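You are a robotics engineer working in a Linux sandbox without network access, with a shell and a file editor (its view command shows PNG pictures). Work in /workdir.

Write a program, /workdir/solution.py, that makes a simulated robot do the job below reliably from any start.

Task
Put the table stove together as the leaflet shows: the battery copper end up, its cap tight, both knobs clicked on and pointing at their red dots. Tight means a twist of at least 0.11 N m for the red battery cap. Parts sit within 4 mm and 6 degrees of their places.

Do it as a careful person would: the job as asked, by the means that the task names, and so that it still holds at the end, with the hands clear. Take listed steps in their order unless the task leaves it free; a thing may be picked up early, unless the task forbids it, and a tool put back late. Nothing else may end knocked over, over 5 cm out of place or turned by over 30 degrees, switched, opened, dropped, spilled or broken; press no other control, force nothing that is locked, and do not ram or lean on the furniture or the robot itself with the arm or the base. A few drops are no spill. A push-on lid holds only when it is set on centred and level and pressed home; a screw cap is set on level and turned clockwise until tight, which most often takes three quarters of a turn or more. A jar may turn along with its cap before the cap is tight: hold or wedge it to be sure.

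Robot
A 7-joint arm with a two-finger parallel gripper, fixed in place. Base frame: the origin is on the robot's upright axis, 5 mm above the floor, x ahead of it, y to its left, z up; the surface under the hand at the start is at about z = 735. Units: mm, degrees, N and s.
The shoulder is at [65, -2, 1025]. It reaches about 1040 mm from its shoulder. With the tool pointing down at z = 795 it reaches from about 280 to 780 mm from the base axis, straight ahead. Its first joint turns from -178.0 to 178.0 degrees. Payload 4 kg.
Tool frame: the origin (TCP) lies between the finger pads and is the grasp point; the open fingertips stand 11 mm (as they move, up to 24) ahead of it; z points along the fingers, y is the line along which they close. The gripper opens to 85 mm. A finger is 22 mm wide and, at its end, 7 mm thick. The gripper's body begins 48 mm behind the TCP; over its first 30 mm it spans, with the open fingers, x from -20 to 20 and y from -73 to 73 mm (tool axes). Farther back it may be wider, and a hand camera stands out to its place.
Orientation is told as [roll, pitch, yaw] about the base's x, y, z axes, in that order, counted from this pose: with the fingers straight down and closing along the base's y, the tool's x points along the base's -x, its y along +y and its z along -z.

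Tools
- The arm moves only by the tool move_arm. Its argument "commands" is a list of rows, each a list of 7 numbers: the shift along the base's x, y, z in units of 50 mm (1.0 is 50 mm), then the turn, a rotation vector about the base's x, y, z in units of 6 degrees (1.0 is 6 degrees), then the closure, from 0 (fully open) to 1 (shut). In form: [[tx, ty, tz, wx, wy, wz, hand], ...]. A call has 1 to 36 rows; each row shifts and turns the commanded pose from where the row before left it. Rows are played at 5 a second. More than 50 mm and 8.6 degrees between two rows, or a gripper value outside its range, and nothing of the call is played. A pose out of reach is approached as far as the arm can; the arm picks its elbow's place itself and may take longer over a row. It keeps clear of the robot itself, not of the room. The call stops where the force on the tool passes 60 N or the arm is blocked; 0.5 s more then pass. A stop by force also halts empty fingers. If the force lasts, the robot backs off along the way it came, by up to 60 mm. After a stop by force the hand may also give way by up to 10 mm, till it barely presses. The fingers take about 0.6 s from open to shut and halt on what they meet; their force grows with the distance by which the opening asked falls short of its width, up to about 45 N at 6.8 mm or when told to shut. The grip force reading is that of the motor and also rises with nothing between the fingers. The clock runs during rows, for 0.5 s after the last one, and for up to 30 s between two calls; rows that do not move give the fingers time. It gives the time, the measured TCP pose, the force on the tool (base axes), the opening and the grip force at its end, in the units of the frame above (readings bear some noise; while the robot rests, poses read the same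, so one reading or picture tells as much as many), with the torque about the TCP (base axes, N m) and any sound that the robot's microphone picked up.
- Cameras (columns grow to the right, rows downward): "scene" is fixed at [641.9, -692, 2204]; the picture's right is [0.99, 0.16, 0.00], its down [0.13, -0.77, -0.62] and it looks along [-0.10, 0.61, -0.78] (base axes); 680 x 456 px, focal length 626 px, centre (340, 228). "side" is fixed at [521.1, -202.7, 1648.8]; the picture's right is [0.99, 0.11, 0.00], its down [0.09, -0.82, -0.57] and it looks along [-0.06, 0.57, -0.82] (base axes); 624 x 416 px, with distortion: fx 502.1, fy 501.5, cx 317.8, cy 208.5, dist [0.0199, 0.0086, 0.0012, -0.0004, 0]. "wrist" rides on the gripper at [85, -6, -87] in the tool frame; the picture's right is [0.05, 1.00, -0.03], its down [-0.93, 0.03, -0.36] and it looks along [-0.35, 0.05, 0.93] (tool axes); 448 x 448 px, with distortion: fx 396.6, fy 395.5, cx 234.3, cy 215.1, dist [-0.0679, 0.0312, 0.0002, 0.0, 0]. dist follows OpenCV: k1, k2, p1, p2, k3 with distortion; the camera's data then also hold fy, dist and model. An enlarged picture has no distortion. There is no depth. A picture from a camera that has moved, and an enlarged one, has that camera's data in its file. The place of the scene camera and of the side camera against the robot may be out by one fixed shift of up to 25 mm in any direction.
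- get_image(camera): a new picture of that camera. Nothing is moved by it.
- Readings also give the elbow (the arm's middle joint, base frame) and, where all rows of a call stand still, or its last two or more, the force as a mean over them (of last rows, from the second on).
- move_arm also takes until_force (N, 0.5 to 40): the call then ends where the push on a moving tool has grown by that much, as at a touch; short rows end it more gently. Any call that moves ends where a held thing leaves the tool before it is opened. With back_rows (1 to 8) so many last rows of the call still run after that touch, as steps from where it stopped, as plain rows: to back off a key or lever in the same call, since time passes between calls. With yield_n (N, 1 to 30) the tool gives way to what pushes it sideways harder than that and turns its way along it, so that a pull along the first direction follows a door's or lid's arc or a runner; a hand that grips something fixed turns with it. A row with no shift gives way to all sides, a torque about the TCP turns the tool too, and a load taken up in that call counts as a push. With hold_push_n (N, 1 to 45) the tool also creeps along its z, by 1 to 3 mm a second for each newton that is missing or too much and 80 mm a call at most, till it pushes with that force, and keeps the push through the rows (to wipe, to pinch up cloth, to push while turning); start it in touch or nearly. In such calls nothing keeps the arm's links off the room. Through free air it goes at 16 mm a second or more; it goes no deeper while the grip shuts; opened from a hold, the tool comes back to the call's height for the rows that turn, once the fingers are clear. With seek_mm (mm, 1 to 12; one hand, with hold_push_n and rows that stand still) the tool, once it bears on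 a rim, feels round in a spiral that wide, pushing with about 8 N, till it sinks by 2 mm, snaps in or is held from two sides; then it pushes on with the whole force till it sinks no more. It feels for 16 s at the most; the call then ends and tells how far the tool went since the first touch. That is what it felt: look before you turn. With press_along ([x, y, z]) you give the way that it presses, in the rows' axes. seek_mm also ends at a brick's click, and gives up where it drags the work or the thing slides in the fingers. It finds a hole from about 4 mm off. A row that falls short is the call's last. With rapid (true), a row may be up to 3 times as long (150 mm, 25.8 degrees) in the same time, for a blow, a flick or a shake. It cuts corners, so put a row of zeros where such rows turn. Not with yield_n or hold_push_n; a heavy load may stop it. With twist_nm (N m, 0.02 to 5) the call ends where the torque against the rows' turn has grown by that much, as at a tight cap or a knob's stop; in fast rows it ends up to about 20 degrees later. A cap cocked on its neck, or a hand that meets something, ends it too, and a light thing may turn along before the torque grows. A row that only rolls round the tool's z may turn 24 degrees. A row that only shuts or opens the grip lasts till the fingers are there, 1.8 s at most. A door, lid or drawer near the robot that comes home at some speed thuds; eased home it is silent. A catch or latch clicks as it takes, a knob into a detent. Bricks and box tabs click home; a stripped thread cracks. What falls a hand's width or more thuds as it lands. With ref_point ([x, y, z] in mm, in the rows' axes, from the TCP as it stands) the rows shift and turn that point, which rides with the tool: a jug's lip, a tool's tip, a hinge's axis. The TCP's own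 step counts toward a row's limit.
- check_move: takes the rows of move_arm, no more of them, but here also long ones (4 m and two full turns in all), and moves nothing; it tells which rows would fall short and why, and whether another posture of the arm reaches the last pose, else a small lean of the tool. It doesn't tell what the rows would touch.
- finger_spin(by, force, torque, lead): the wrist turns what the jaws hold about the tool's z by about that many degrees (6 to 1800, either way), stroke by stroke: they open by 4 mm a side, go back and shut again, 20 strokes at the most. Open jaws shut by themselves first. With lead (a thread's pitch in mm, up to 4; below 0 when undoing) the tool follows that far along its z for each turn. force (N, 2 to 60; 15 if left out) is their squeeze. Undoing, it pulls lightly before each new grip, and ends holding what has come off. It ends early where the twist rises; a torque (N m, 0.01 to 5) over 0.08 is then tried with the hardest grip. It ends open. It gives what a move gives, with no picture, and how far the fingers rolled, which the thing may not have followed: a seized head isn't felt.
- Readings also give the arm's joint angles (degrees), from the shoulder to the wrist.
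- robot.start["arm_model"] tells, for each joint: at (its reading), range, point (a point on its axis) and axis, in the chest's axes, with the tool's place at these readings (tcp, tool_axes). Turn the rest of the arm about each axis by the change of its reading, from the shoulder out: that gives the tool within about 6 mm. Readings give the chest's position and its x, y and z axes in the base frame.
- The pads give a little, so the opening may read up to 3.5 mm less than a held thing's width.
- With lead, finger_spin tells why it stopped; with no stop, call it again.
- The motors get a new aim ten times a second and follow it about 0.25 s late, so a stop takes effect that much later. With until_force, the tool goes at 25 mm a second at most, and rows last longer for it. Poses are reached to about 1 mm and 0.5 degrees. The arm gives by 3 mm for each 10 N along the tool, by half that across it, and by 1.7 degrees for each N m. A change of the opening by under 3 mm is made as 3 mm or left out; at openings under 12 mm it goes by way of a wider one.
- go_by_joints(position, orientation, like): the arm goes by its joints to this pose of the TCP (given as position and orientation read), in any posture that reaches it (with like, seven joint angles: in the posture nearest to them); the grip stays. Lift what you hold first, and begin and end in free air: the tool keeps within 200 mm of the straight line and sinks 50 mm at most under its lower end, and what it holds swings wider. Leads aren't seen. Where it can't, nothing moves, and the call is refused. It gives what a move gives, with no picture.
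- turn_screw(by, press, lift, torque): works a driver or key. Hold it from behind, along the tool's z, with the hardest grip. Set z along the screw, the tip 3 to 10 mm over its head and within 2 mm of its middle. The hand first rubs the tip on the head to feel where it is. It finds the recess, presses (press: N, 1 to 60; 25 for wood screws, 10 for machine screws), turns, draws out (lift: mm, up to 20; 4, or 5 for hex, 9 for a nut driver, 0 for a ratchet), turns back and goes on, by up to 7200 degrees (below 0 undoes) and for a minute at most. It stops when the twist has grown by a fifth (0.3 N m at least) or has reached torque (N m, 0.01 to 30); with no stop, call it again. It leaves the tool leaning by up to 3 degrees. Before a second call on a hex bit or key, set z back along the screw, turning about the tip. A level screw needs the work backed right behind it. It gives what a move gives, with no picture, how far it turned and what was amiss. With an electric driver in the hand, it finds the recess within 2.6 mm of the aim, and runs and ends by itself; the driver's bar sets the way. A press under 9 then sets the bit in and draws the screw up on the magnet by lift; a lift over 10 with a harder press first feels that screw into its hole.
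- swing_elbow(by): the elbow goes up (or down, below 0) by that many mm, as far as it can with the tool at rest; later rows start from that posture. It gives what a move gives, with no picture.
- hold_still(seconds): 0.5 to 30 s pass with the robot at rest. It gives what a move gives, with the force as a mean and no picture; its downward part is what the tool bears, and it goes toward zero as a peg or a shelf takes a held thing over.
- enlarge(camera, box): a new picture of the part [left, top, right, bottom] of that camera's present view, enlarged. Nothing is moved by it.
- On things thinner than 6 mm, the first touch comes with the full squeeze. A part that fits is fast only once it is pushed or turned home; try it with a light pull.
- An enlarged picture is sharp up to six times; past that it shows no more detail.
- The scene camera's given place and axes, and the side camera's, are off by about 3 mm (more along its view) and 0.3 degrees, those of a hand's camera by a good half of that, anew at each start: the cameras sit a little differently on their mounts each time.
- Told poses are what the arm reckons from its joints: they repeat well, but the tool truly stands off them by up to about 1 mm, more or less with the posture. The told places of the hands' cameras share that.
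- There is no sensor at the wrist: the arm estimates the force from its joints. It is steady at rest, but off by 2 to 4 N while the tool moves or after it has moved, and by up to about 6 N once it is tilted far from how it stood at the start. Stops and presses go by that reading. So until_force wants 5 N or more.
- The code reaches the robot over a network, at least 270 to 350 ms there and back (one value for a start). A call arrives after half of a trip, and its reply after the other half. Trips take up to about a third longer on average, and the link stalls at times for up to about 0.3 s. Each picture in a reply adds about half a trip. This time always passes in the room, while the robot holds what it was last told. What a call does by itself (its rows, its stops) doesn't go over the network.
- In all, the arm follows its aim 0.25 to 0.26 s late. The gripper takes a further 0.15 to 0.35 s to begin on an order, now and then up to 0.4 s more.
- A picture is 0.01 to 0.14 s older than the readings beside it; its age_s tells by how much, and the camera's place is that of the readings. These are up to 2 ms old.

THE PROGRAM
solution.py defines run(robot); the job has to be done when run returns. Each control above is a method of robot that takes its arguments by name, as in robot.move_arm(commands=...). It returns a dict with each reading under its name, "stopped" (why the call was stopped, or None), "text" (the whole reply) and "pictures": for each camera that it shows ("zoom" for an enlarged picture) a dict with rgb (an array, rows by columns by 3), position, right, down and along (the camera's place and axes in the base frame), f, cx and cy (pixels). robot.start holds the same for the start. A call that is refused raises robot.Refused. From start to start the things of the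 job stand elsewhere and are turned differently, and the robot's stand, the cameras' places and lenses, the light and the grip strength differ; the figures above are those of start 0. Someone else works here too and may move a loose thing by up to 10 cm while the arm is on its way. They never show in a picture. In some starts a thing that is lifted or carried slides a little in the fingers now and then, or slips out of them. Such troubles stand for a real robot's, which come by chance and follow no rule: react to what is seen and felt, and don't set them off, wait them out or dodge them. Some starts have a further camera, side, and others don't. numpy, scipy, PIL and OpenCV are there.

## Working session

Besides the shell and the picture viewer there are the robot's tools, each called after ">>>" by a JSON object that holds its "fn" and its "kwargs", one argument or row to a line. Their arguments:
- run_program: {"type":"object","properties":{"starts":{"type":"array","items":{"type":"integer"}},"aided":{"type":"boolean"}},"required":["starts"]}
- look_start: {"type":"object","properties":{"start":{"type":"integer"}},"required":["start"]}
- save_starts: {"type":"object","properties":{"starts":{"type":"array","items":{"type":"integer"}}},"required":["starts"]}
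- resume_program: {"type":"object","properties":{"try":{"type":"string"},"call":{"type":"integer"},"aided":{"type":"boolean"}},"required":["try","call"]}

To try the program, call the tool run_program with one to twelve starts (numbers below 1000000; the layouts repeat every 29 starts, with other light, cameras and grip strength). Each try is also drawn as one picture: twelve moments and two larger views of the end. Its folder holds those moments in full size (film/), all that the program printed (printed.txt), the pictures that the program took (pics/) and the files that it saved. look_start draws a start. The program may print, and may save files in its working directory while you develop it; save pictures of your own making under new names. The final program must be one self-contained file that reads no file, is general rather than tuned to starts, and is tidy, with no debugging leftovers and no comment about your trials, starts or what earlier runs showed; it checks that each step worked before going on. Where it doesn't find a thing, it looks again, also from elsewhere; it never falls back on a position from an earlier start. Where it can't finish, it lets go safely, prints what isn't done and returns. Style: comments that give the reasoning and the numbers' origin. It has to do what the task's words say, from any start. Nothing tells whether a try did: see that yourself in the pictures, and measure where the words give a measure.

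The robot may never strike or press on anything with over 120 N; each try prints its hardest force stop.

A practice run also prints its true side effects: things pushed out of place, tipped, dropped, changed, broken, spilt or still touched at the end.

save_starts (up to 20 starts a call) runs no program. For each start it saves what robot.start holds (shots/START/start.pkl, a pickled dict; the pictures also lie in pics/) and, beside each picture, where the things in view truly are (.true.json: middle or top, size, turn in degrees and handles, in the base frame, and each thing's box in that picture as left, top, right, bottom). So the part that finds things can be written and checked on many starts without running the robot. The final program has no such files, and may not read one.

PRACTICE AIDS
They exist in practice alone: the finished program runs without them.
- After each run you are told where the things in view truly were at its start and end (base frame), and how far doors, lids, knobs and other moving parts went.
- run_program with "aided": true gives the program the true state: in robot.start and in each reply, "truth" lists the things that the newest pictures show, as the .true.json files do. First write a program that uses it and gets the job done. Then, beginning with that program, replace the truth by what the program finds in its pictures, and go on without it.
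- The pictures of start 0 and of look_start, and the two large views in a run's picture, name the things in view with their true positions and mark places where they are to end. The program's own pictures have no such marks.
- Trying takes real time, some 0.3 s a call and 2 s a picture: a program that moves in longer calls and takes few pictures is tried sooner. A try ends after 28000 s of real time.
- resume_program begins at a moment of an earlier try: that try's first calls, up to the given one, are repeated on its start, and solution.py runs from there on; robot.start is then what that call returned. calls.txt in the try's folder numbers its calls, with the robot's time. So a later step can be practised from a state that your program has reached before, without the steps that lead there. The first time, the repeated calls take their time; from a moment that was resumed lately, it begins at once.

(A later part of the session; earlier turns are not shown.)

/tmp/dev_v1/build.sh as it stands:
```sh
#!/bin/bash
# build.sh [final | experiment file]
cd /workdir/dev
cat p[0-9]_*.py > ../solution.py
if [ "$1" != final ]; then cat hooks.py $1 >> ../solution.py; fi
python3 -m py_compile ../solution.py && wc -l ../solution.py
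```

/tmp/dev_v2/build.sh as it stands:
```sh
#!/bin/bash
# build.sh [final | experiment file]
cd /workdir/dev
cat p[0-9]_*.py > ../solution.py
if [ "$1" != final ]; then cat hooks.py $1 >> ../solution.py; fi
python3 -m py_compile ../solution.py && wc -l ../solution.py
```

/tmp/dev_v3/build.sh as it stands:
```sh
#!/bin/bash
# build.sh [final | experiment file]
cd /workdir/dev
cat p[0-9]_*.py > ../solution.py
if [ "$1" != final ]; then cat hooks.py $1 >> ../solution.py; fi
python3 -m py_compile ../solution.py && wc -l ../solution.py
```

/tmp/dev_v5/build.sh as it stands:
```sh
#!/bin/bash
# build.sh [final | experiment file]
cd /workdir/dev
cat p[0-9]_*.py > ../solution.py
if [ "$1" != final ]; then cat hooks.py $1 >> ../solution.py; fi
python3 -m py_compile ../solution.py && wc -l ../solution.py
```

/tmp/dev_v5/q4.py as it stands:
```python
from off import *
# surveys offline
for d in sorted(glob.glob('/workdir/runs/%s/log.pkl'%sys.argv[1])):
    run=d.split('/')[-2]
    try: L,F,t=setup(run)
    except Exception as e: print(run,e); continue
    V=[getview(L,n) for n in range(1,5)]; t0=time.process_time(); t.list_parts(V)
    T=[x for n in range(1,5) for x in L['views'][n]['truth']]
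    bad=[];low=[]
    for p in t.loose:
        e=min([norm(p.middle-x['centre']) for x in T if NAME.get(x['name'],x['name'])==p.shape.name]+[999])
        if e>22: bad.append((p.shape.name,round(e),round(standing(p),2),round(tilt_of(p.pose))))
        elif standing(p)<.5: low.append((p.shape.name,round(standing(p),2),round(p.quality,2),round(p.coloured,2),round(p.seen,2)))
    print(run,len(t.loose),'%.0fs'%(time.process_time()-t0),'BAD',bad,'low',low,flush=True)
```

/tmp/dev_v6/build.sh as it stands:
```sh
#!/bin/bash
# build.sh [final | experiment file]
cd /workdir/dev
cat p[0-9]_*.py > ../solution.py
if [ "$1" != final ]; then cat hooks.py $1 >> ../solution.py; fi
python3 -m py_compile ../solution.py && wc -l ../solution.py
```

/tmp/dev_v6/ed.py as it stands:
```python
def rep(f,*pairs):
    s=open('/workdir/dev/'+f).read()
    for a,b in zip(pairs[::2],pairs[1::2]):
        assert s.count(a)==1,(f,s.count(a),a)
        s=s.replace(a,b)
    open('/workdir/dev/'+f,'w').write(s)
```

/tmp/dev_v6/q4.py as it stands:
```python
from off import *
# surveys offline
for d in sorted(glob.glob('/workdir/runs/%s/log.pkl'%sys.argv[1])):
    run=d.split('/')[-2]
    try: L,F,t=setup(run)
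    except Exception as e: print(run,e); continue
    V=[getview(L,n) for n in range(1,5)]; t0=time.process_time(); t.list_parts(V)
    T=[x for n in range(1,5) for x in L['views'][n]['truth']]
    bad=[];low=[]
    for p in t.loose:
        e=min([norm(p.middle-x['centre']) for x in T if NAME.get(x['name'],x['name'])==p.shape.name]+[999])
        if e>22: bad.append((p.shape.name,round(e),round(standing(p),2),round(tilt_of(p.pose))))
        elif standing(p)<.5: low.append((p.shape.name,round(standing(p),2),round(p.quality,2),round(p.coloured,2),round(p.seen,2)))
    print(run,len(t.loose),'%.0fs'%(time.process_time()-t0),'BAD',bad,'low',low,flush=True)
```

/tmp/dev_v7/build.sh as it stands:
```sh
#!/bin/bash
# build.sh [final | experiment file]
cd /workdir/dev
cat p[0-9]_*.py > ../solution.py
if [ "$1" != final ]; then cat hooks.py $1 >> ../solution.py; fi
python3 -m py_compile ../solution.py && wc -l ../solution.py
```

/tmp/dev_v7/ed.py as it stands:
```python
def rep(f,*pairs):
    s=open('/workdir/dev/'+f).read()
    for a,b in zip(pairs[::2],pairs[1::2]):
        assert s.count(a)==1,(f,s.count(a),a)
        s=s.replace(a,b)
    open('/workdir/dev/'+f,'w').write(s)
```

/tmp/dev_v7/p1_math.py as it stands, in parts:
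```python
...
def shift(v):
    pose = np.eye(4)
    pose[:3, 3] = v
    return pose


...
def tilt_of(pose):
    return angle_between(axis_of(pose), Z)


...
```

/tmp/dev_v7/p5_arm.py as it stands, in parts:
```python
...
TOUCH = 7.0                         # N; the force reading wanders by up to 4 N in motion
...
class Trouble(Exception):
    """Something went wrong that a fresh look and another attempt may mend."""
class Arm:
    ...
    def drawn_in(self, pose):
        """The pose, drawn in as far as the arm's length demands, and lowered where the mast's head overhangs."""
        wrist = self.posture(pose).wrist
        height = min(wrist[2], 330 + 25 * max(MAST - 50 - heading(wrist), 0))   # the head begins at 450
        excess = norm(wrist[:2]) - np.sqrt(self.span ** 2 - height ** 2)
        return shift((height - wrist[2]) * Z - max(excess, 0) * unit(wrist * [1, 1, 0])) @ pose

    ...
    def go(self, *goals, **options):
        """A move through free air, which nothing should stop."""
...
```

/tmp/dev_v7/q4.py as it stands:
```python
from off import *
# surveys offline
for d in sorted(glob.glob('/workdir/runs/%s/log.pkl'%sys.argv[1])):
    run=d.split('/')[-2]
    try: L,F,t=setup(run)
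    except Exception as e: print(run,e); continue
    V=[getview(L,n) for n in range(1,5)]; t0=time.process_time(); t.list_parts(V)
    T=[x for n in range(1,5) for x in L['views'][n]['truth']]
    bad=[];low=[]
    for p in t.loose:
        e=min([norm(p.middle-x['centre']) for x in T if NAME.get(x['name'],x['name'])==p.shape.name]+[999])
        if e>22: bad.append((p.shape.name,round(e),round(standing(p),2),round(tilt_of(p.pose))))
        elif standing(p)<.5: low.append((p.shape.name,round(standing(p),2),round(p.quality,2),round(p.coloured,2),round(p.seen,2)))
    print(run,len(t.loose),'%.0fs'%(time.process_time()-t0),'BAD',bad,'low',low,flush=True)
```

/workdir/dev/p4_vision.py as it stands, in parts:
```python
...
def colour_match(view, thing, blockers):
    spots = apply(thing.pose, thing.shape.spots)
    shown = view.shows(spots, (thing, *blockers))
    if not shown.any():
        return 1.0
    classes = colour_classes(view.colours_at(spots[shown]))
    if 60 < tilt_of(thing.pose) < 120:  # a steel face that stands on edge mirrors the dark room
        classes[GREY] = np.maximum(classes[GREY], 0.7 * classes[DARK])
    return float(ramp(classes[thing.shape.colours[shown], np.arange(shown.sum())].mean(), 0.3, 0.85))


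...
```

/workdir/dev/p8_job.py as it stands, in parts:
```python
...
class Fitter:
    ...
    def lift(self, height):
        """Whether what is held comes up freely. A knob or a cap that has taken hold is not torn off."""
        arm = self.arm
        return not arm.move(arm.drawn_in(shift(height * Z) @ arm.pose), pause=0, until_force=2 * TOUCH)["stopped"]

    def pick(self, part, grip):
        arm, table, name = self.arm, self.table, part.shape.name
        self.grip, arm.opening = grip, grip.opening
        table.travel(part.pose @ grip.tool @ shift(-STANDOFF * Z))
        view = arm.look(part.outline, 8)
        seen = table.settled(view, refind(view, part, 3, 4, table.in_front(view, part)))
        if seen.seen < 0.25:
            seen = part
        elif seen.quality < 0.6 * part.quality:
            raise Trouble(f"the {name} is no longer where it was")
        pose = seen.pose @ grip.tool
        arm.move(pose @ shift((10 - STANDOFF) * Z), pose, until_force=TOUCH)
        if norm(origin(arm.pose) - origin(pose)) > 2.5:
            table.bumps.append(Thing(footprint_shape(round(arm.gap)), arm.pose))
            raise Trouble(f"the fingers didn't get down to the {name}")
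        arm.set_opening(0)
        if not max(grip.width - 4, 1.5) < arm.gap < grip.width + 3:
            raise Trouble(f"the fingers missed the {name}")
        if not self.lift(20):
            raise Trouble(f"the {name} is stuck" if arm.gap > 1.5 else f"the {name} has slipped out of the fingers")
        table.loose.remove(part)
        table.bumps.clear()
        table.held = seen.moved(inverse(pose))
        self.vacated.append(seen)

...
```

View /tmp/ov.png

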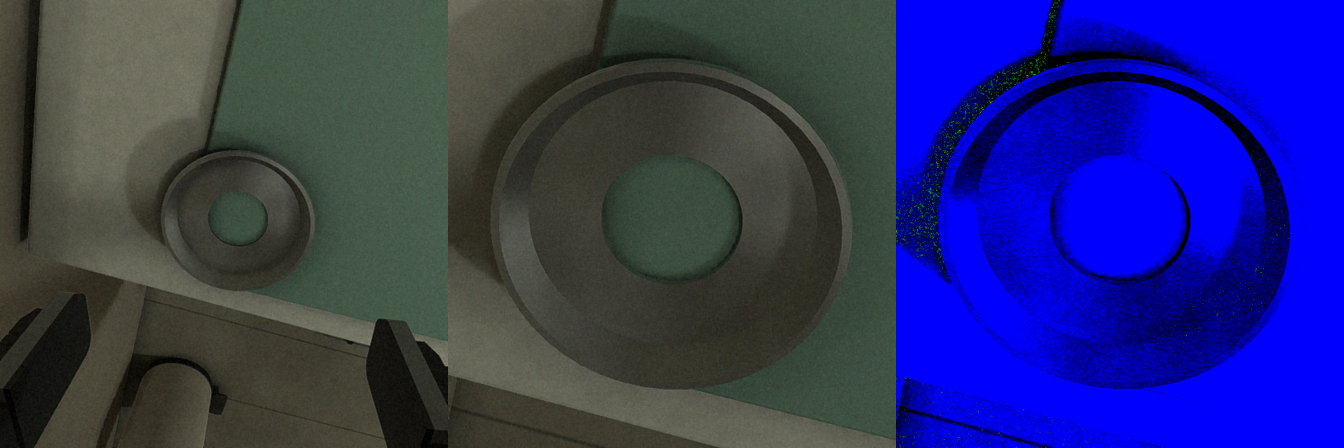

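```bash
cd /workdir/dev && python3 - <<'EOF'
from ed import rep
rep('p4_vision.py',
"""    if 60 < tilt_of(thing.pose) < 120:  # a steel face that stands on edge mirrors the dark room
""",
"""    if thing.shape.name == "drip bowl" or 60 < tilt_of(thing.pose) < 120:   # such steel may mirror the dark room
""")
rep('p8_job.py',
"""        if not self.lift(20):
            raise Trouble(f"the {name} is stuck" if arm.gap > 1.5 else f"the {name} has slipped out of the fingers")
""",
"""        arm.go(arm.drawn_in(shift(20 * Z) @ arm.pose), pause=0, until_force=2 * TOUCH)
""")
EOF
sleep 540; cat /tmp/q4a.txt /tmp/q4b.txt | sed 's/np.float64//g' | cut -c1-130
```

```text
022_start100 14 115s BAD [] low []
022_start101 14 13s BAD [] low [('knob', (0.46), (0.47), 1.0, (1.0))]
022_start102 14 12s BAD [] low []
022_start103 14 12s BAD [] low [('battery', (0.43), (0.57), 0.76, (1.0))]
022_start104 14 127s BAD [] low []
022_start105 14 13s BAD [] low [('battery', (0.45), (0.63), 0.71, (1.0))]
022_start106 14 14s BAD [] low []
022_start107 14 13s BAD [] low []
023_start108 14 14s BAD [] low []
023_start109 14 16s BAD [] low []
023_start110 14 23s BAD [] low [('battery', (0.34), (0.49), 0.82, (1.0))]
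023_start111 list index out of range
023_start112 14 18s BAD [] low []
023_start113 14 16s BAD [] low []
023_start114 14 15s BAD [] low []
023_start115 14 17s BAD [] low []
028_start111 14 13s BAD [] low []
028_start207 14 15s BAD [] low []
028_start209 14 14s BAD [] low []
028_start211 14 64s BAD [] low [('pot stand', (0.41), (0.41), 1.0, (1.0))]
028_start216 14 134s BAD [] low []
028_start230 14 12s BAD [] low []
028_start240 14 13s BAD [] low [('pot stand', (0.42), (0.43), 1.0, (1.0))]
028_start247 14 17s BAD [] low []
029_start203 14 17s BAD [] low []
029_start204 14 16s BAD [] low []
029_start213 14 15s BAD [] low [('battery', (0.49), (0.68), 0.72, (1.0))]
029_start221 14 14s BAD [] low []
030_start203 14 16s BAD [] low []
```

```bash
cd /workdir/dev && sleep 330; pkill -f q4.py; sed 's/np.float64//g' /tmp/q4b.txt | cut -c1-70; ./build.sh final; awk 'length>120' ../solution.py; rm -rf /tmp/dev_v8; cp -r /workdir/dev /tmp/dev_v8; md5sum ../solution.py
```

```text
030_start203 14 16s BAD [] low []
030_start204 14 15s BAD [] low []
030_start213 14 72s BAD [] low [('battery', (0.49), (0.69), 0.72, (1.0
031_start203 14 17s BAD [] low []
031_start204 14 15s BAD [] low []
031_start235 14 16s BAD [] low []
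031_start243 14 16s BAD [] low []
033_start302 14 166s BAD [] low [('knob', (0.48), (0.51), 1.0, (1.0))]
033_start306 14 15s BAD [] low [('battery', (0.45), (0.61), 0.75, (1.0
1720 ../solution.py
fbead497c47e9f8a88874d6b9132fd6a  ../solution.py
```

>>> {"fn": "run_program", "kwargs": {
  "starts": [316,317,318,319,320,321,338,339]
}}

```text
start 316: the program ran to its end; ended at 818 s after 454 calls; force stops 0; side effects: none; picture: runs/038_start316/film.png
truly, at the start (base frame, mm): table stove middle [418.0, 463.0, 770.0], turned -34.0 degrees; drip bowl middle [16.0, 502.0, 747.0], turned 110.0 degrees; large burner head middle [291.0, 710.0, 749.0], turned 52.0 degrees; large flame ring middle [180.0, 525.0, 745.0], turned -23.0 degrees; large burner lid middle [219.0, 624.0, 746.0], turned 156.0 degrees; iron pot stand middle [184.0, 792.0, 764.0], turned -78.0 degrees; drip bowl middle [755.0, 176.0, 747.0], turned -111.0 degrees; small burner head middle [722.0, 484.0, 739.0], turned -67.0 degrees; small flame ring middle [558.0, 288.0, 745.0], turned -24.0 degrees; small burner lid middle [621.0, 370.0, 746.0], turned -21.0 degrees; iron pot stand middle [812.0, 323.0, 767.0], turned -122.0 degrees; battery middle [607.0, 203.0, 763.0], turned 37.0 degrees; stove knob middle [80.0, 431.0, 742.0], turned -80.0 degrees; stove knob middle [664.0, 115.0, 752.0], turned -45.0 degrees; red battery cap middle [559.0, 178.0, 750.0], turned 33.0 degrees
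truly, at the end (base frame, mm): table stove middle [418.0, 463.0, 770.0], turned -34.0 degrees; drip bowl middle [373.0, 528.0, 796.0], turned 75.0 degrees; large burner head middle [372.0, 529.0, 807.0], turned 48.0 degrees; large flame ring middle [373.0, 529.0, 817.0], turned -27.0 degrees; large burner lid middle [373.0, 530.0, 824.0], turned 152.0 degrees; iron pot stand middle [373.0, 528.0, 816.0], turned -123.0 degrees; drip bowl middle [495.0, 447.0, 796.0], turned -83.0 degrees; small burner head middle [495.0, 446.0, 807.0], turned -36.0 degrees; small flame ring middle [495.0, 446.0, 817.0], turned 1.0 degrees; small burner lid middle [495.0, 446.0, 824.0], turned 7.0 degrees; iron pot stand middle [495.0, 447.0, 816.0], turned -124.0 degrees; battery middle [475.0, 338.0, 784.0], turned 58.0 degrees; stove knob middle [336.0, 421.0, 802.0], turned -34.0 degrees; stove knob middle [410.0, 372.0, 802.0], turned -34.0 degrees; red battery cap middle [475.0, 337.0, 801.0], turned -116.0 degrees; table stove leaflet middle [574.0, 745.0, 857.0], turned -38.0 degrees
small burner head: the small burner head is no longer where it was
The battery cap is tight at 0.38 N m.
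The stove is put together.

start 317: the program ran to its end; ended at 842 s after 442 calls; force stops 0; side effects: none; picture: runs/038_start317/film.png
truly, at the start (base frame, mm): table stove middle [523.0, 280.0, 789.0], turned -47.0 degrees; drip bowl middle [134.0, 528.0, 766.0], turned -180.0 degrees; large burner head middle [246.0, 489.0, 768.0], turned 70.0 degrees; large flame ring middle [191.0, 420.0, 765.0], turned 51.0 degrees; large burner lid middle [384.0, 435.0, 766.0], turned 121.0 degrees; iron pot stand middle [358.0, 584.0, 787.0], turned -178.0 degrees; drip bowl middle [724.0, -86.0, 766.0], turned 12.0 degrees; small burner head middle [760.0, 256.0, 759.0], turned 166.0 degrees; small flame ring middle [654.0, 49.0, 765.0], turned 104.0 degrees; small burner lid middle [669.0, -159.0, 766.0], turned 15.0 degrees; iron pot stand middle [881.0, 38.0, 787.0], turned -8.0 degrees; battery middle [589.0, -60.0, 783.0], turned -101.0 degrees; stove knob middle [207.0, 361.0, 771.0], turned -140.0 degrees; stove knob middle [638.0, -116.0, 771.0], turned 110.0 degrees; red battery cap middle [599.0, 9.0, 770.0], turned -20.0 degrees; grey draining board middle [716.0, 23.0, 755.0], turned -54.0 degrees
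truly, at the end (base frame, mm): table stove middle [523.0, 280.0, 789.0], turned -47.0 degrees; drip bowl middle [494.0, 352.0, 815.0], turned 163.0 degrees; large burner head middle [494.0, 352.0, 826.0], turned 28.0 degrees; large flame ring middle [495.0, 352.0, 836.0], turned 4.0 degrees; large burner lid middle [495.0, 352.0, 843.0], turned 105.0 degrees; iron pot stand middle [494.0, 352.0, 835.0], turned 133.0 degrees; drip bowl middle [593.0, 246.0, 815.0], turned 55.0 degrees; small burner head middle [593.0, 245.0, 826.0], turned 178.0 degrees; small flame ring middle [594.0, 245.0, 836.0], turned 117.0 degrees; small burner lid middle [594.0, 245.0, 843.0], turned 57.0 degrees; iron pot stand middle [594.0, 247.0, 835.0], turned 43.0 degrees; battery middle [549.0, 145.0, 803.0], turned -92.0 degrees; stove knob middle [434.0, 257.0, 821.0], turned -47.0 degrees; stove knob middle [494.0, 193.0, 821.0], turned -47.0 degrees; red battery cap middle [549.0, 145.0, 820.0], turned 131.0 degrees; table stove leaflet middle [762.0, 530.0, 878.0], turned -61.0 degrees
large burner head: the fingers missed the large burner head
The battery cap is tight at 0.26 N m.
The stove is put together.

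start 318: the program ran to its end; ended at 880 s after 467 calls; force stops 0; side effects: none; picture: runs/038_start318/film.png
truly, at the start (base frame, mm): table stove middle [471.0, 464.0, 783.0], turned 43.0 degrees; drip bowl middle [66.0, 621.0, 759.0], turned -115.0 degrees; large burner head middle [259.0, 672.0, 761.0], turned 85.0 degrees; large flame ring middle [237.0, 599.0, 757.0], turned 93.0 degrees; large burner lid middle [360.0, 781.0, 758.0], turned 7.0 degrees; iron pot stand middle [260.0, 828.0, 780.0], turned -129.0 degrees; drip bowl middle [682.0, 148.0, 759.0], turned 172.0 degrees; small burner head middle [627.0, 344.0, 761.0], turned -27.0 degrees; small flame ring middle [573.0, 218.0, 757.0], turned -173.0 degrees; small burner lid middle [696.0, 363.0, 758.0], turned 170.0 degrees; iron pot stand middle [792.0, 282.0, 780.0], turned 26.0 degrees; battery middle [630.0, 270.0, 776.0], turned -174.0 degrees; stove knob middle [247.0, 507.0, 764.0], turned -125.0 degrees; stove knob middle [564.0, 139.0, 764.0], turned -161.0 degrees; red battery cap middle [492.0, 192.0, 762.0], turned -51.0 degrees; grey draining board middle [656.0, 262.0, 746.0], turned -48.0 degrees
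truly, at the end (base frame, mm): table stove middle [471.0, 464.0, 783.0], turned 43.0 degrees; drip bowl middle [396.0, 434.0, 810.0], turned -164.0 degrees; large burner head middle [395.0, 434.0, 821.0], turned 68.0 degrees; large flame ring middle [396.0, 435.0, 831.0], turned 76.0 degrees; large burner lid middle [396.0, 435.0, 839.0], turned 20.0 degrees; iron pot stand middle [395.0, 436.0, 831.0], turned -136.0 degrees; drip bowl middle [507.0, 538.0, 810.0], turned -176.0 degrees; small burner head middle [507.0, 537.0, 821.0], turned -14.0 degrees; small flame ring middle [506.0, 537.0, 831.0], turned -160.0 degrees; small burner lid middle [507.0, 537.0, 839.0], turned -177.0 degrees; iron pot stand middle [507.0, 538.0, 831.0], turned 43.0 degrees; battery middle [612.0, 492.0, 797.0], turned -167.0 degrees; stove knob middle [561.0, 434.0, 816.0], turned 43.0 degrees; stove knob middle [494.0, 372.0, 816.0], turned 43.0 degrees; red battery cap middle [612.0, 492.0, 815.0], turned 53.0 degrees; table stove leaflet middle [696.0, 740.0, 873.0], turned -49.0 degrees
drip bowl: the fingers missed the drip bowl
battery cap: the battery cap isn't tight
The battery cap is tight at 0.22 N m.
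The stove is put together.

start 319: the program ran to its end; ended at 781 s after 422 calls; force stops 0; side effects: none; picture: runs/038_start319/film.png
truly, at the start (base frame, mm): table stove middle [391.0, 444.0, 775.0], turned -42.0 degrees; drip bowl middle [2.0, 669.0, 751.0], turned -124.0 degrees; large burner head middle [321.0, 735.0, 744.0], turned -135.0 degrees; large flame ring middle [219.0, 573.0, 750.0], turned -161.0 degrees; large burner lid middle [115.0, 548.0, 751.0], turned -47.0 degrees; iron pot stand middle [171.0, 742.0, 772.0], turned 111.0 degrees; drip bowl middle [699.0, 192.0, 751.0], turned -109.0 degrees; small burner head middle [654.0, 443.0, 749.0], turned 157.0 degrees; small flame ring middle [581.0, 329.0, 750.0], turned 68.0 degrees; small burner lid middle [564.0, 246.0, 751.0], turned -76.0 degrees; iron pot stand middle [793.0, 336.0, 769.0], turned -44.0 degrees; battery middle [496.0, 167.0, 768.0], turned -118.0 degrees; stove knob middle [156.0, 425.0, 747.0], turned 130.0 degrees; stove knob middle [447.0, 203.0, 756.0], turned -161.0 degrees; red battery cap middle [609.0, 101.0, 755.0], turned 139.0 degrees; green draining board middle [136.0, 631.0, 739.0], turned -45.0 degrees
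truly, at the end (base frame, mm): table stove middle [391.0, 444.0, 775.0], turned -42.0 degrees; drip bowl middle [356.0, 516.0, 801.0], turned -164.0 degrees; large burner head middle [356.0, 516.0, 813.0], turned -141.0 degrees; large flame ring middle [357.0, 516.0, 823.0], turned -175.0 degrees; large burner lid middle [357.0, 516.0, 830.0], turned -58.0 degrees; iron pot stand middle [356.0, 516.0, 822.0], turned 48.0 degrees; drip bowl middle [466.0, 416.0, 801.0], turned -92.0 degrees; small burner head middle [466.0, 416.0, 813.0], turned 173.0 degrees; small flame ring middle [467.0, 416.0, 823.0], turned 86.0 degrees; small burner lid middle [468.0, 416.0, 830.0], turned -65.0 degrees; iron pot stand middle [465.0, 415.0, 822.0], turned -42.0 degrees; battery middle [431.0, 309.0, 789.0], turned -86.0 degrees; stove knob middle [303.0, 414.0, 807.0], turned -42.0 degrees; stove knob middle [369.0, 353.0, 807.0], turned -42.0 degrees; red battery cap middle [430.0, 309.0, 806.0], turned -126.0 degrees; table stove leaflet middle [613.0, 705.0, 861.0], turned -39.0 degrees
large flame ring: the arm stopped in row 5: the held thing left the tool; the commanded pose is now the measured one
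The battery cap is tight at 0.35 N m.
The stove is put together.

start 320: the program ran to its end; ended at 795 s after 430 calls; force stops 0; side effects: none; picture: runs/038_start320/film.png
truly, at the start (base frame, mm): table stove middle [427.0, 392.0, 774.0], turned -48.0 degrees; drip bowl middle [33.0, 559.0, 749.0], turned -114.0 degrees; large burner head middle [338.0, 758.0, 742.0], turned -165.0 degrees; large flame ring middle [422.0, 638.0, 739.0], turned -60.0 degrees; large burner lid middle [188.0, 499.0, 749.0], turned -112.0 degrees; iron pot stand middle [211.0, 669.0, 771.0], turned 48.0 degrees; drip bowl middle [704.0, 55.0, 749.0], turned 116.0 degrees; small burner head middle [718.0, 349.0, 751.0], turned -95.0 degrees; small flame ring middle [674.0, 238.0, 748.0], turned -48.0 degrees; small burner lid middle [649.0, 159.0, 749.0], turned 114.0 degrees; iron pot stand middle [778.0, 178.0, 771.0], turned -57.0 degrees; battery middle [573.0, 156.0, 767.0], turned -18.0 degrees; stove knob middle [131.0, 414.0, 755.0], turned -112.0 degrees; stove knob middle [488.0, 122.0, 745.0], turned 73.0 degrees; red battery cap middle [600.0, 20.0, 753.0], turned -139.0 degrees
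truly, at the end (base frame, mm): table stove middle [427.0, 392.0, 774.0], turned -48.0 degrees; drip bowl middle [398.0, 470.0, 801.0], turned -133.0 degrees; large burner head middle [398.0, 469.0, 813.0], turned 176.0 degrees; large flame ring middle [398.0, 470.0, 824.0], turned -78.0 degrees; large burner lid middle [397.0, 470.0, 831.0], turned -130.0 degrees; iron pot stand middle [399.0, 470.0, 823.0], turned 42.0 degrees; drip bowl middle [501.0, 354.0, 801.0], turned 157.0 degrees; small burner head middle [501.0, 354.0, 813.0], turned -83.0 degrees; small flame ring middle [500.0, 355.0, 824.0], turned -37.0 degrees; small burner lid middle [501.0, 355.0, 831.0], turned 125.0 degrees; iron pot stand middle [501.0, 355.0, 823.0], turned -48.0 degrees; battery middle [451.0, 249.0, 789.0], turned -5.0 degrees; stove knob middle [333.0, 370.0, 807.0], turned -48.0 degrees; stove knob middle [394.0, 301.0, 807.0], turned -49.0 degrees; red battery cap middle [451.0, 248.0, 807.0], turned 11.0 degrees; grey draining board middle [677.0, 181.0, 737.0], turned -53.0 degrees
small burner lid: the fingers missed the small burner lid
The battery cap is tight at 0.34 N m.
The stove is put together.

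start 321: the program ran to its end; ended at 849 s after 443 calls; force stops 0; side effects: none; picture: runs/038_start321/film.png
truly, at the start (base frame, mm): table stove middle [334.0, 502.0, 776.0], turned -41.0 degrees; drip bowl middle [-34.0, 675.0, 752.0], turned 76.0 degrees; large burner head middle [292.0, 756.0, 750.0], turned 87.0 degrees; large flame ring middle [158.0, 663.0, 751.0], turned -5.0 degrees; large burner lid middle [91.0, 594.0, 752.0], turned -51.0 degrees; iron pot stand middle [183.0, 848.0, 771.0], turned -36.0 degrees; drip bowl middle [654.0, 173.0, 752.0], turned 31.0 degrees; small burner head middle [617.0, 503.0, 745.0], turned -81.0 degrees; small flame ring middle [512.0, 250.0, 751.0], turned 53.0 degrees; small burner lid middle [563.0, 356.0, 752.0], turned 23.0 degrees; iron pot stand middle [744.0, 391.0, 771.0], turned 48.0 degrees; battery middle [519.0, 172.0, 769.0], turned 20.0 degrees; stove knob middle [68.0, 541.0, 757.0], turned -25.0 degrees; stove knob middle [436.0, 228.0, 757.0], turned 174.0 degrees; red battery cap middle [544.0, 110.0, 752.0], turned 68.0 degrees; grey draining board middle [591.0, 288.0, 740.0], turned -38.0 degrees
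truly, at the end (base frame, mm): table stove middle [334.0, 502.0, 776.0], turned -41.0 degrees; drip bowl middle [295.0, 574.0, 803.0], turned 36.0 degrees; large burner head middle [295.0, 575.0, 815.0], turned 103.0 degrees; large flame ring middle [294.0, 574.0, 825.0], turned -17.0 degrees; large burner lid middle [294.0, 574.0, 832.0], turned -74.0 degrees; iron pot stand middle [296.0, 574.0, 824.0], turned -40.0 degrees; drip bowl middle [410.0, 475.0, 803.0], turned 48.0 degrees; small burner head middle [411.0, 476.0, 815.0], turned -62.0 degrees; small flame ring middle [412.0, 476.0, 825.0], turned 71.0 degrees; small burner lid middle [412.0, 476.0, 832.0], turned 42.0 degrees; iron pot stand middle [410.0, 475.0, 824.0], turned 49.0 degrees; battery middle [378.0, 366.0, 791.0], turned 66.0 degrees; stove knob middle [244.0, 468.0, 809.0], turned -41.0 degrees; stove knob middle [314.0, 409.0, 809.0], turned -41.0 degrees; red battery cap middle [377.0, 365.0, 809.0], turned -88.0 degrees; table stove leaflet middle [604.0, 723.0, 860.0], turned -32.0 degrees
drip bowl: the drip bowl is no longer where it was
large burner lid: the arm stopped in row 6: the held thing left the tool; the commanded pose is now the measured one
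large burner lid: the arm stopped in row 10: the held thing left the tool; the commanded pose is now the measured one
The battery cap is tight at 0.47 N m.
The stove is put together.

start 338: the program ran to its end; ended at 832 s after 454 calls; force stops 0; side effects: none; picture: runs/038_start338/film.png
truly, at the start (base frame, mm): table stove middle [329.0, 408.0, 788.0], turned -43.0 degrees; drip bowl middle [-85.0, 620.0, 764.0], turned 174.0 degrees; large burner head middle [318.0, 708.0, 756.0], turned 50.0 degrees; large flame ring middle [159.0, 595.0, 763.0], turned -154.0 degrees; large burner lid middle [97.0, 571.0, 764.0], turned -121.0 degrees; iron pot stand middle [146.0, 758.0, 785.0], turned -1.0 degrees; drip bowl middle [574.0, 149.0, 764.0], turned 112.0 degrees; small burner head middle [673.0, 369.0, 761.0], turned 139.0 degrees; small flame ring middle [516.0, 214.0, 763.0], turned -86.0 degrees; small burner lid middle [382.0, 149.0, 764.0], turned 35.0 degrees; iron pot stand middle [737.0, 267.0, 785.0], turned 151.0 degrees; battery middle [449.0, 107.0, 781.0], turned -134.0 degrees; stove knob middle [86.0, 466.0, 769.0], turned 152.0 degrees; stove knob middle [622.0, 77.0, 769.0], turned -157.0 degrees; red battery cap middle [447.0, 165.0, 768.0], turned -113.0 degrees; green draining board middle [68.0, 630.0, 752.0], turned -41.0 degrees
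truly, at the end (base frame, mm): table stove middle [329.0, 408.0, 788.0], turned -43.0 degrees; drip bowl middle [293.0, 481.0, 815.0], turned 131.0 degrees; large burner head middle [293.0, 481.0, 826.0], turned 39.0 degrees; large flame ring middle [294.0, 481.0, 836.0], turned -167.0 degrees; large burner lid middle [294.0, 481.0, 843.0], turned -134.0 degrees; iron pot stand middle [292.0, 481.0, 835.0], turned -43.0 degrees; drip bowl middle [406.0, 379.0, 815.0], turned 159.0 degrees; small burner head middle [404.0, 378.0, 826.0], turned 127.0 degrees; small flame ring middle [404.0, 379.0, 836.0], turned -68.0 degrees; small burner lid middle [404.0, 379.0, 843.0], turned 53.0 degrees; iron pot stand middle [405.0, 379.0, 835.0], turned 137.0 degrees; battery middle [368.0, 270.0, 802.0], turned -116.0 degrees; stove knob middle [239.0, 377.0, 821.0], turned -43.0 degrees; stove knob middle [306.0, 316.0, 821.0], turned -43.0 degrees; red battery cap middle [367.0, 270.0, 820.0], turned 87.0 degrees; table stove leaflet middle [610.0, 609.0, 873.0], turned -44.0 degrees
large burner head: the large burner head is no longer where it was
battery cap: the battery cap isn't tight
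The battery cap is tight at 0.48 N m.
The stove is put together.

start 339: the program ran to its end; ended at 1016 s after 631 calls; force stops 0; side effects: none; picture: runs/038_start339/film.png
truly, at the start (base frame, mm): table stove middle [351.0, 463.0, 783.0], turned -38.0 degrees; drip bowl middle [-35.0, 671.0, 759.0], turned 162.0 degrees; large burner head middle [261.0, 817.0, 752.0], turned -50.0 degrees; large flame ring middle [110.0, 577.0, 758.0], turned 98.0 degrees; large burner lid middle [224.0, 624.0, 759.0], turned 98.0 degrees; iron pot stand middle [117.0, 762.0, 780.0], turned -126.0 degrees; drip bowl middle [679.0, 216.0, 759.0], turned 145.0 degrees; small burner head middle [606.0, 493.0, 761.0], turned -169.0 degrees; small flame ring middle [558.0, 282.0, 758.0], turned -14.0 degrees; small burner lid middle [598.0, 377.0, 759.0], turned 141.0 degrees; iron pot stand middle [813.0, 429.0, 777.0], turned -114.0 degrees; battery middle [604.0, 228.0, 776.0], turned 179.0 degrees; stove knob middle [98.0, 476.0, 764.0], turned -94.0 degrees; stove knob middle [479.0, 217.0, 764.0], turned 151.0 degrees; red battery cap middle [633.0, 133.0, 763.0], turned 70.0 degrees; grey draining board middle [634.0, 298.0, 748.0], turned -31.0 degrees
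truly, at the end (base frame, mm): table stove middle [351.0, 463.0, 783.0], turned -38.0 degrees; drip bowl middle [311.0, 530.0, 809.0], turned 127.0 degrees; large burner head middle [311.0, 531.0, 820.0], turned -27.0 degrees; large flame ring middle [311.0, 532.0, 830.0], turned 90.0 degrees; large burner lid middle [311.0, 532.0, 837.0], turned 90.0 degrees; iron pot stand middle [311.0, 531.0, 829.0], turned -128.0 degrees; drip bowl middle [427.0, 440.0, 809.0], turned -164.0 degrees; small burner head middle [427.0, 440.0, 820.0], turned -176.0 degrees; small flame ring middle [428.0, 440.0, 830.0], turned 8.0 degrees; small burner lid middle [428.0, 440.0, 837.0], turned 163.0 degrees; iron pot stand middle [427.0, 440.0, 829.0], turned -128.0 degrees; battery middle [399.0, 332.0, 797.0], turned -160.0 degrees; stove knob middle [266.0, 426.0, 815.0], turned -38.0 degrees; stove knob middle [336.0, 371.0, 815.0], turned -38.0 degrees; red battery cap middle [413.0, 269.0, 758.0], turned 131.0 degrees; grey draining board middle [634.0, 298.0, 748.0], turned -31.0 degrees
drip bowl: the arm stopped in row 1: the held thing left the tool; the commanded pose is now the measured one
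battery cap: the battery cap doesn't sit in its place
battery cap: the battery cap wasn't found
battery cap: the hand can't get at the battery cap
battery cap: the battery cap wasn't found
battery cap: the hand can't get at the battery cap
battery cap: the hand can't get at the battery cap
battery cap: the hand can't get at the battery cap
battery cap: the hand can't get at the battery cap
battery cap: the hand can't get at the battery cap
battery cap: the hand can't get at the battery cap
Not done: battery cap
```

```bash
cd /workdir/runs/038_start339 && ls pics | wc -l && ls pics | sed -n '1,4p' && awk '$4=="enlarge"{k++; printf "%d:#%d ", k,$1}' calls.txt | tr ' ' '\n' | awk -F'#' '$2>345 && $2<420' | tr '\n' ' '; awk '$1>=350 && $1<=392' calls.txt | cut -c1-20 | tr '\n' ';'
```

```text
692
000_scene.json
000_scene.png
000_side.json
000_side.png
138:#346 139:#351 140:#354 141:#357 142:#361 143:#364 144:#367 145:#368 146:#369 147:#370 148:#371 149:#372 150:#373 151:#374 152:#375 153:#378 154:#379 155:#380 156:#381 157:#382 158:#383 159:#384 160:#385 161:#386 162:#388 163:#389 164:#390 165:#391 166:#392 167:#393 168:#394 169:#395 170:#396 171:#398 172:#399 173:#400 174:#401 175:#402 176:#403 177:#404 178:#405 179:#406 180:#408 181:#409 182:#410 183:#411 184:#412 185:#413 186:#414 187:#415 188:#416 189:#419 350 647.1 s move_arm;351 647.5 s enlarge;352 652.9 s move_arm;353 655.0 s swing_el;354 655.4 s enlarge;355 657.3 s move_arm;356 659.2 s move_arm;357 659.6 s enlarge;358 662.9 s move_arm;359 665.0 s swing_el;360 666.1 s move_arm;361 666.5 s enlarge;362 669.1 s move_arm;363 670.3 s move_arm;364 670.6 s enlarge;365 677.2 s move_arm;366 678.4 s swing_el;367 678.8 s enlarge;368 679.3 s enlarge;369 679.9 s enlarge;370 680.4 s enlarge;371 681.0 s enlarge;372 681.6 s enlarge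;373 682.2 s enlarge;374 682.8 s enlarge;375 683.3 s enlarge;376 685.7 s move_arm;377 686.9 s swing_el;378 687.3 s enlarge;379 687.8 s enlarge;380 688.4 s enlarge;381 688.9 s enlarge;382 689.4 s enlarge;383 690.0 s enlarge;384 690.6 s enlarge;385 691.1 s enlarge;386 691.7 s enlarge;387 694.2 s move_arm;388 694.6 s enlarge;389 695.2 s enlarge;390 695.7 s enlarge;391 696.2 s enlarge;392 696.8 s enlarge;
```

View /workdir/runs/038_start339/film.png

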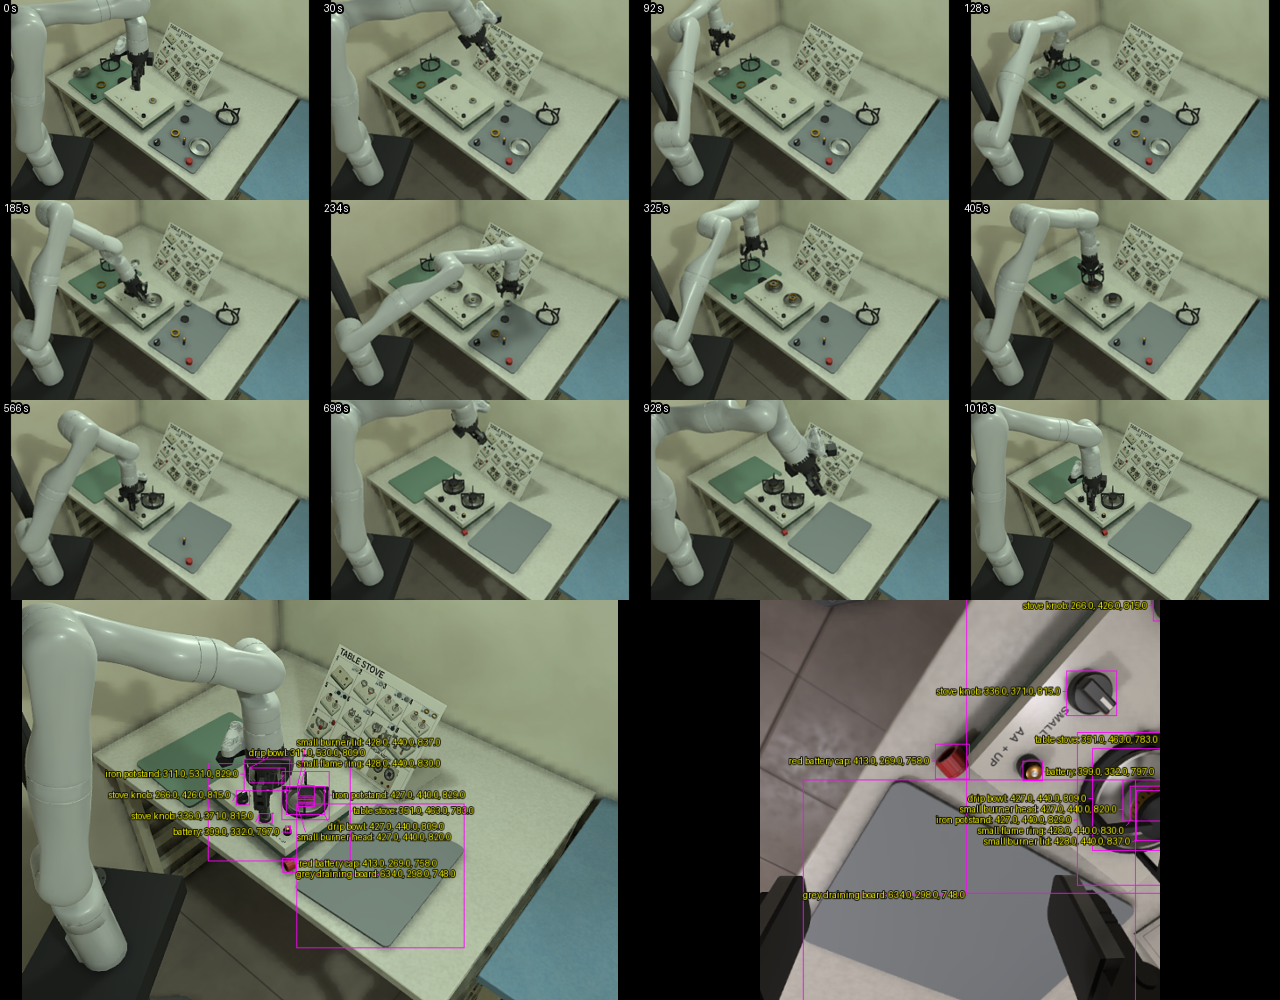

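```bash
cd /workdir/runs/038_start339 && awk '$1>=328 && $1<=351' calls.txt | sed 's/ s / /;s/move_arm/m/;s/enlarge/E/' | tr '\n' ';'; ls pics | grep png | sed -n '130,146p' | tr '\n' ' '; python3 - <<'EOF'
import cv2,glob,numpy as np
fs=sorted(f for f in glob.glob('pics/*.png') if 'zoom' in f)
calls=[l.split()[0] for l in open('calls.txt') if 'enlarge' in l]
print(len(fs),len(calls))
ims=[]
for k in range(129,139):
    im=cv2.resize(cv2.imread(fs[k]),(280,280),interpolation=cv2.INTER_AREA); cv2.putText(im,calls[k]+' '+fs[k][5:8],(5,20),0,.6,(0,255,255),2); ims.append(im)
cv2.imwrite('/tmp/ov.png',np.vstack([np.hstack(ims[:5]),np.hstack(ims[5:])]))
EOF
```

```text
328 603.1 E;329 604.7 m;330 610.8 m;331 612.3 m;332 613.6 m;333 614.0 E;334 617.3 m;335 619.1 m;336 619.5 E;337 620.1 E;338 624.7 m;339 625.1 E;340 628.2 m;341 630.1 m;342 631.8 m;343 636.2 m;344 636.5 E;345 639.1 m;346 639.5 E;347 641.1 m;348 644.4 m;349 645.7 m;350 647.1 m;351 647.5 E;355_zoom.png 358_zoom.png 359_zoom.png 361_zoom.png 367_zoom.png 369_zoom.png 374_zoom.png 377_zoom.png 378_zoom.png 380_zoom.png 386_zoom.png 388_zoom.png 393_zoom.png 396_zoom.png 399_zoom.png 404_zoom.png 407_zoom.png 343 343
```

View /tmp/ov.png

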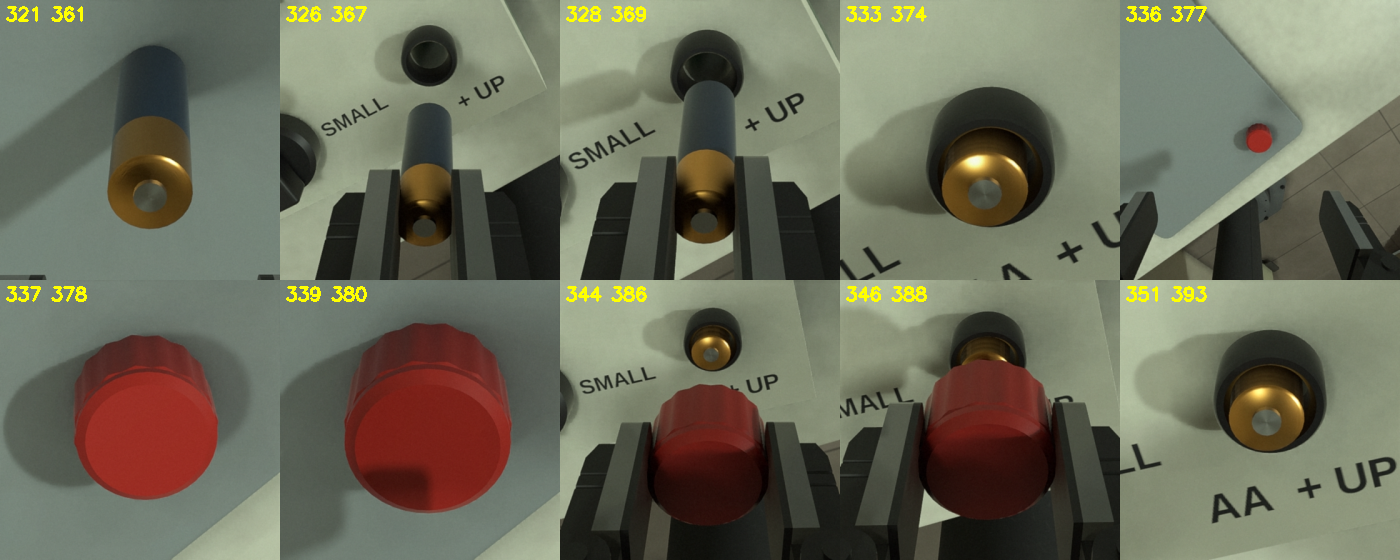

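```bash
cd /workdir/dev && cat > e9.py <<'EOF'
def experiment(robot):
    s=robot.start
    print({k:v for k,v in s.items() if k not in ('pictures','truth','arm_model','text','chest axes','chest position','elbow')})
    def shot(n):
        r=robot.get_image(camera='wrist')
        print(n,[(x['name'],x['centre'],x['tilt']) for x in r['truth'] if 'battery' in x['name']])
        z=robot.enlarge(camera='wrist',box=[120,190,360,430])
        cv2.imwrite(f's{n}.png',z['pictures']['zoom']['rgb'][...,::-1])
    shot(0)
    for n,row in enumerate(([0,0,0,0,0,0,.52],[0,0,.9,0,0,0,.52]),1):
        r=robot.move_arm(commands=[row]); print(r['position'],r['force'],r['finger_gap'],r.get('heard'),r['stopped']); shot(n)
EOF
./build.sh e9.py
```

```text
1811 ../solution.py
```

>>> {"fn": "resume_program", "kwargs": {
  "try": "038_start339",
  "call": 348,
  "aided": true
}}

```text
start 339: the program ran to its end; ended at 650 s after 8 calls; force stops 0; side effects: none; picture: runs/039_start339/film.png
truly, at the start (base frame, mm): table stove middle [351.0, 463.0, 783.0], turned -38.0 degrees; drip bowl middle [-35.0, 671.0, 759.0], turned 162.0 degrees; large burner head middle [261.0, 817.0, 752.0], turned -50.0 degrees; large flame ring middle [110.0, 577.0, 758.0], turned 98.0 degrees; large burner lid middle [224.0, 624.0, 759.0], turned 98.0 degrees; iron pot stand middle [117.0, 762.0, 780.0], turned -126.0 degrees; drip bowl middle [679.0, 216.0, 759.0], turned 145.0 degrees; small burner head middle [606.0, 493.0, 761.0], turned -169.0 degrees; small flame ring middle [558.0, 282.0, 758.0], turned -14.0 degrees; small burner lid middle [598.0, 377.0, 759.0], turned 141.0 degrees; iron pot stand middle [813.0, 429.0, 777.0], turned -114.0 degrees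; battery middle [604.0, 228.0, 776.0], turned 179.0 degrees; stove knob middle [98.0, 476.0, 764.0], turned -94.0 degrees; stove knob middle [479.0, 217.0, 764.0], turned 151.0 degrees; red battery cap middle [633.0, 133.0, 763.0], turned 70.0 degrees; grey draining board middle [634.0, 298.0, 748.0], turned -31.0 degrees
truly, at the end (base frame, mm): table stove middle [351.0, 463.0, 783.0], turned -38.0 degrees; drip bowl middle [311.0, 530.0, 809.0], turned 127.0 degrees; large burner head middle [311.0, 531.0, 820.0], turned -27.0 degrees; large flame ring middle [311.0, 532.0, 830.0], turned 90.0 degrees; large burner lid middle [311.0, 532.0, 837.0], turned 90.0 degrees; iron pot stand middle [311.0, 531.0, 829.0], turned -128.0 degrees; drip bowl middle [427.0, 440.0, 809.0], turned -164.0 degrees; small burner head middle [427.0, 440.0, 820.0], turned -176.0 degrees; small flame ring middle [428.0, 440.0, 830.0], turned 8.0 degrees; small burner lid middle [428.0, 440.0, 837.0], turned 163.0 degrees; iron pot stand middle [427.0, 440.0, 829.0], turned -128.0 degrees; battery middle [399.0, 332.0, 797.0], turned -160.0 degrees; stove knob middle [266.0, 426.0, 815.0], turned -38.0 degrees; stove knob middle [336.0, 371.0, 815.0], turned -38.0 degrees; red battery cap middle [399.0, 331.0, 820.0], turned 97.0 degrees; grey draining board middle [634.0, 298.0, 748.0], turned -31.0 degrees
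                                                                                                                                                                                                                                                                                                                                                                                                                                                                                                                                                                                                                                                                                                                                                                                                                                                                                                                                                                                                                                                                                                                                                                                                                                                                                                                                                                                                                                                                                                                                                                                                                                                                                                                                                                                                                                                                                                                                                                                                                                                                                                                                                                                                                                                                                                                                                                                                                                                                                                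                                                                     
 END calls 0 t 0 cpu 1 mem 84
```

```bash
cd /workdir/runs; d=$(ls -dt 039* | head -1); echo $d; head -8 $d/printed.txt | cut -c1-700; python3 -c "
import cv2,numpy as np
cv2.imwrite('/tmp/ov.png',np.hstack([cv2.resize(cv2.imread('$d/s%d.png'%i),(360,360)) for i in range(3)]))"
```

```text
039_start339
{'stopped': "stopped in row 12: the force on the tool changed by as much as was asked; the commanded pose now lies on the row's line, as far along as the tool got", 'time_s': 644.4, 'position': [399.0, 331.7, 843.3], 'orientation': [-0.1, -0.1, -142.7], 'force': [0.4, 1.1, 1.1], 'torque': [-0.23, -0.11, 0.33], 'finger_gap': 29.3, 'gripper_force': 41.0, 'joint angles': [33.8, 36.9, -15.9, 97.0, 12.6, 48.0, -17.9], "joints allow a turn about the tool's z of": [220.0, -240.0], 'stopped in row 12': "the force on the tool changed by as much as was asked; the commanded pose now lies on the row's line, as far along as the tool got"}
0 [('battery', [399.0, 332.0, 797.0], 0), ('red battery cap', [400.0, 332.0, 823.0], 1)]
[399.2, 331.7, 843.6] [0.3, 1.2, 1.2] 41.2 None None
1 [('battery', [399.0, 332.0, 797.0], 0), ('red battery cap', [399.0, 331.0, 820.0], 0)]
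[398.6, 331.0, 888.9] [1.4, -0.2, 1.9] 41.2 None None
2 [('battery', [399.0, 332.0, 797.0], 0), ('red battery cap', [399.0, 331.0, 820.0], 0)]
                                                                                                                                                                                                                                                                                                                                                                                                                                                                                                                                                                                                                                                                                                                            
 END calls 0 t 0 cpu 1 mem 84
```

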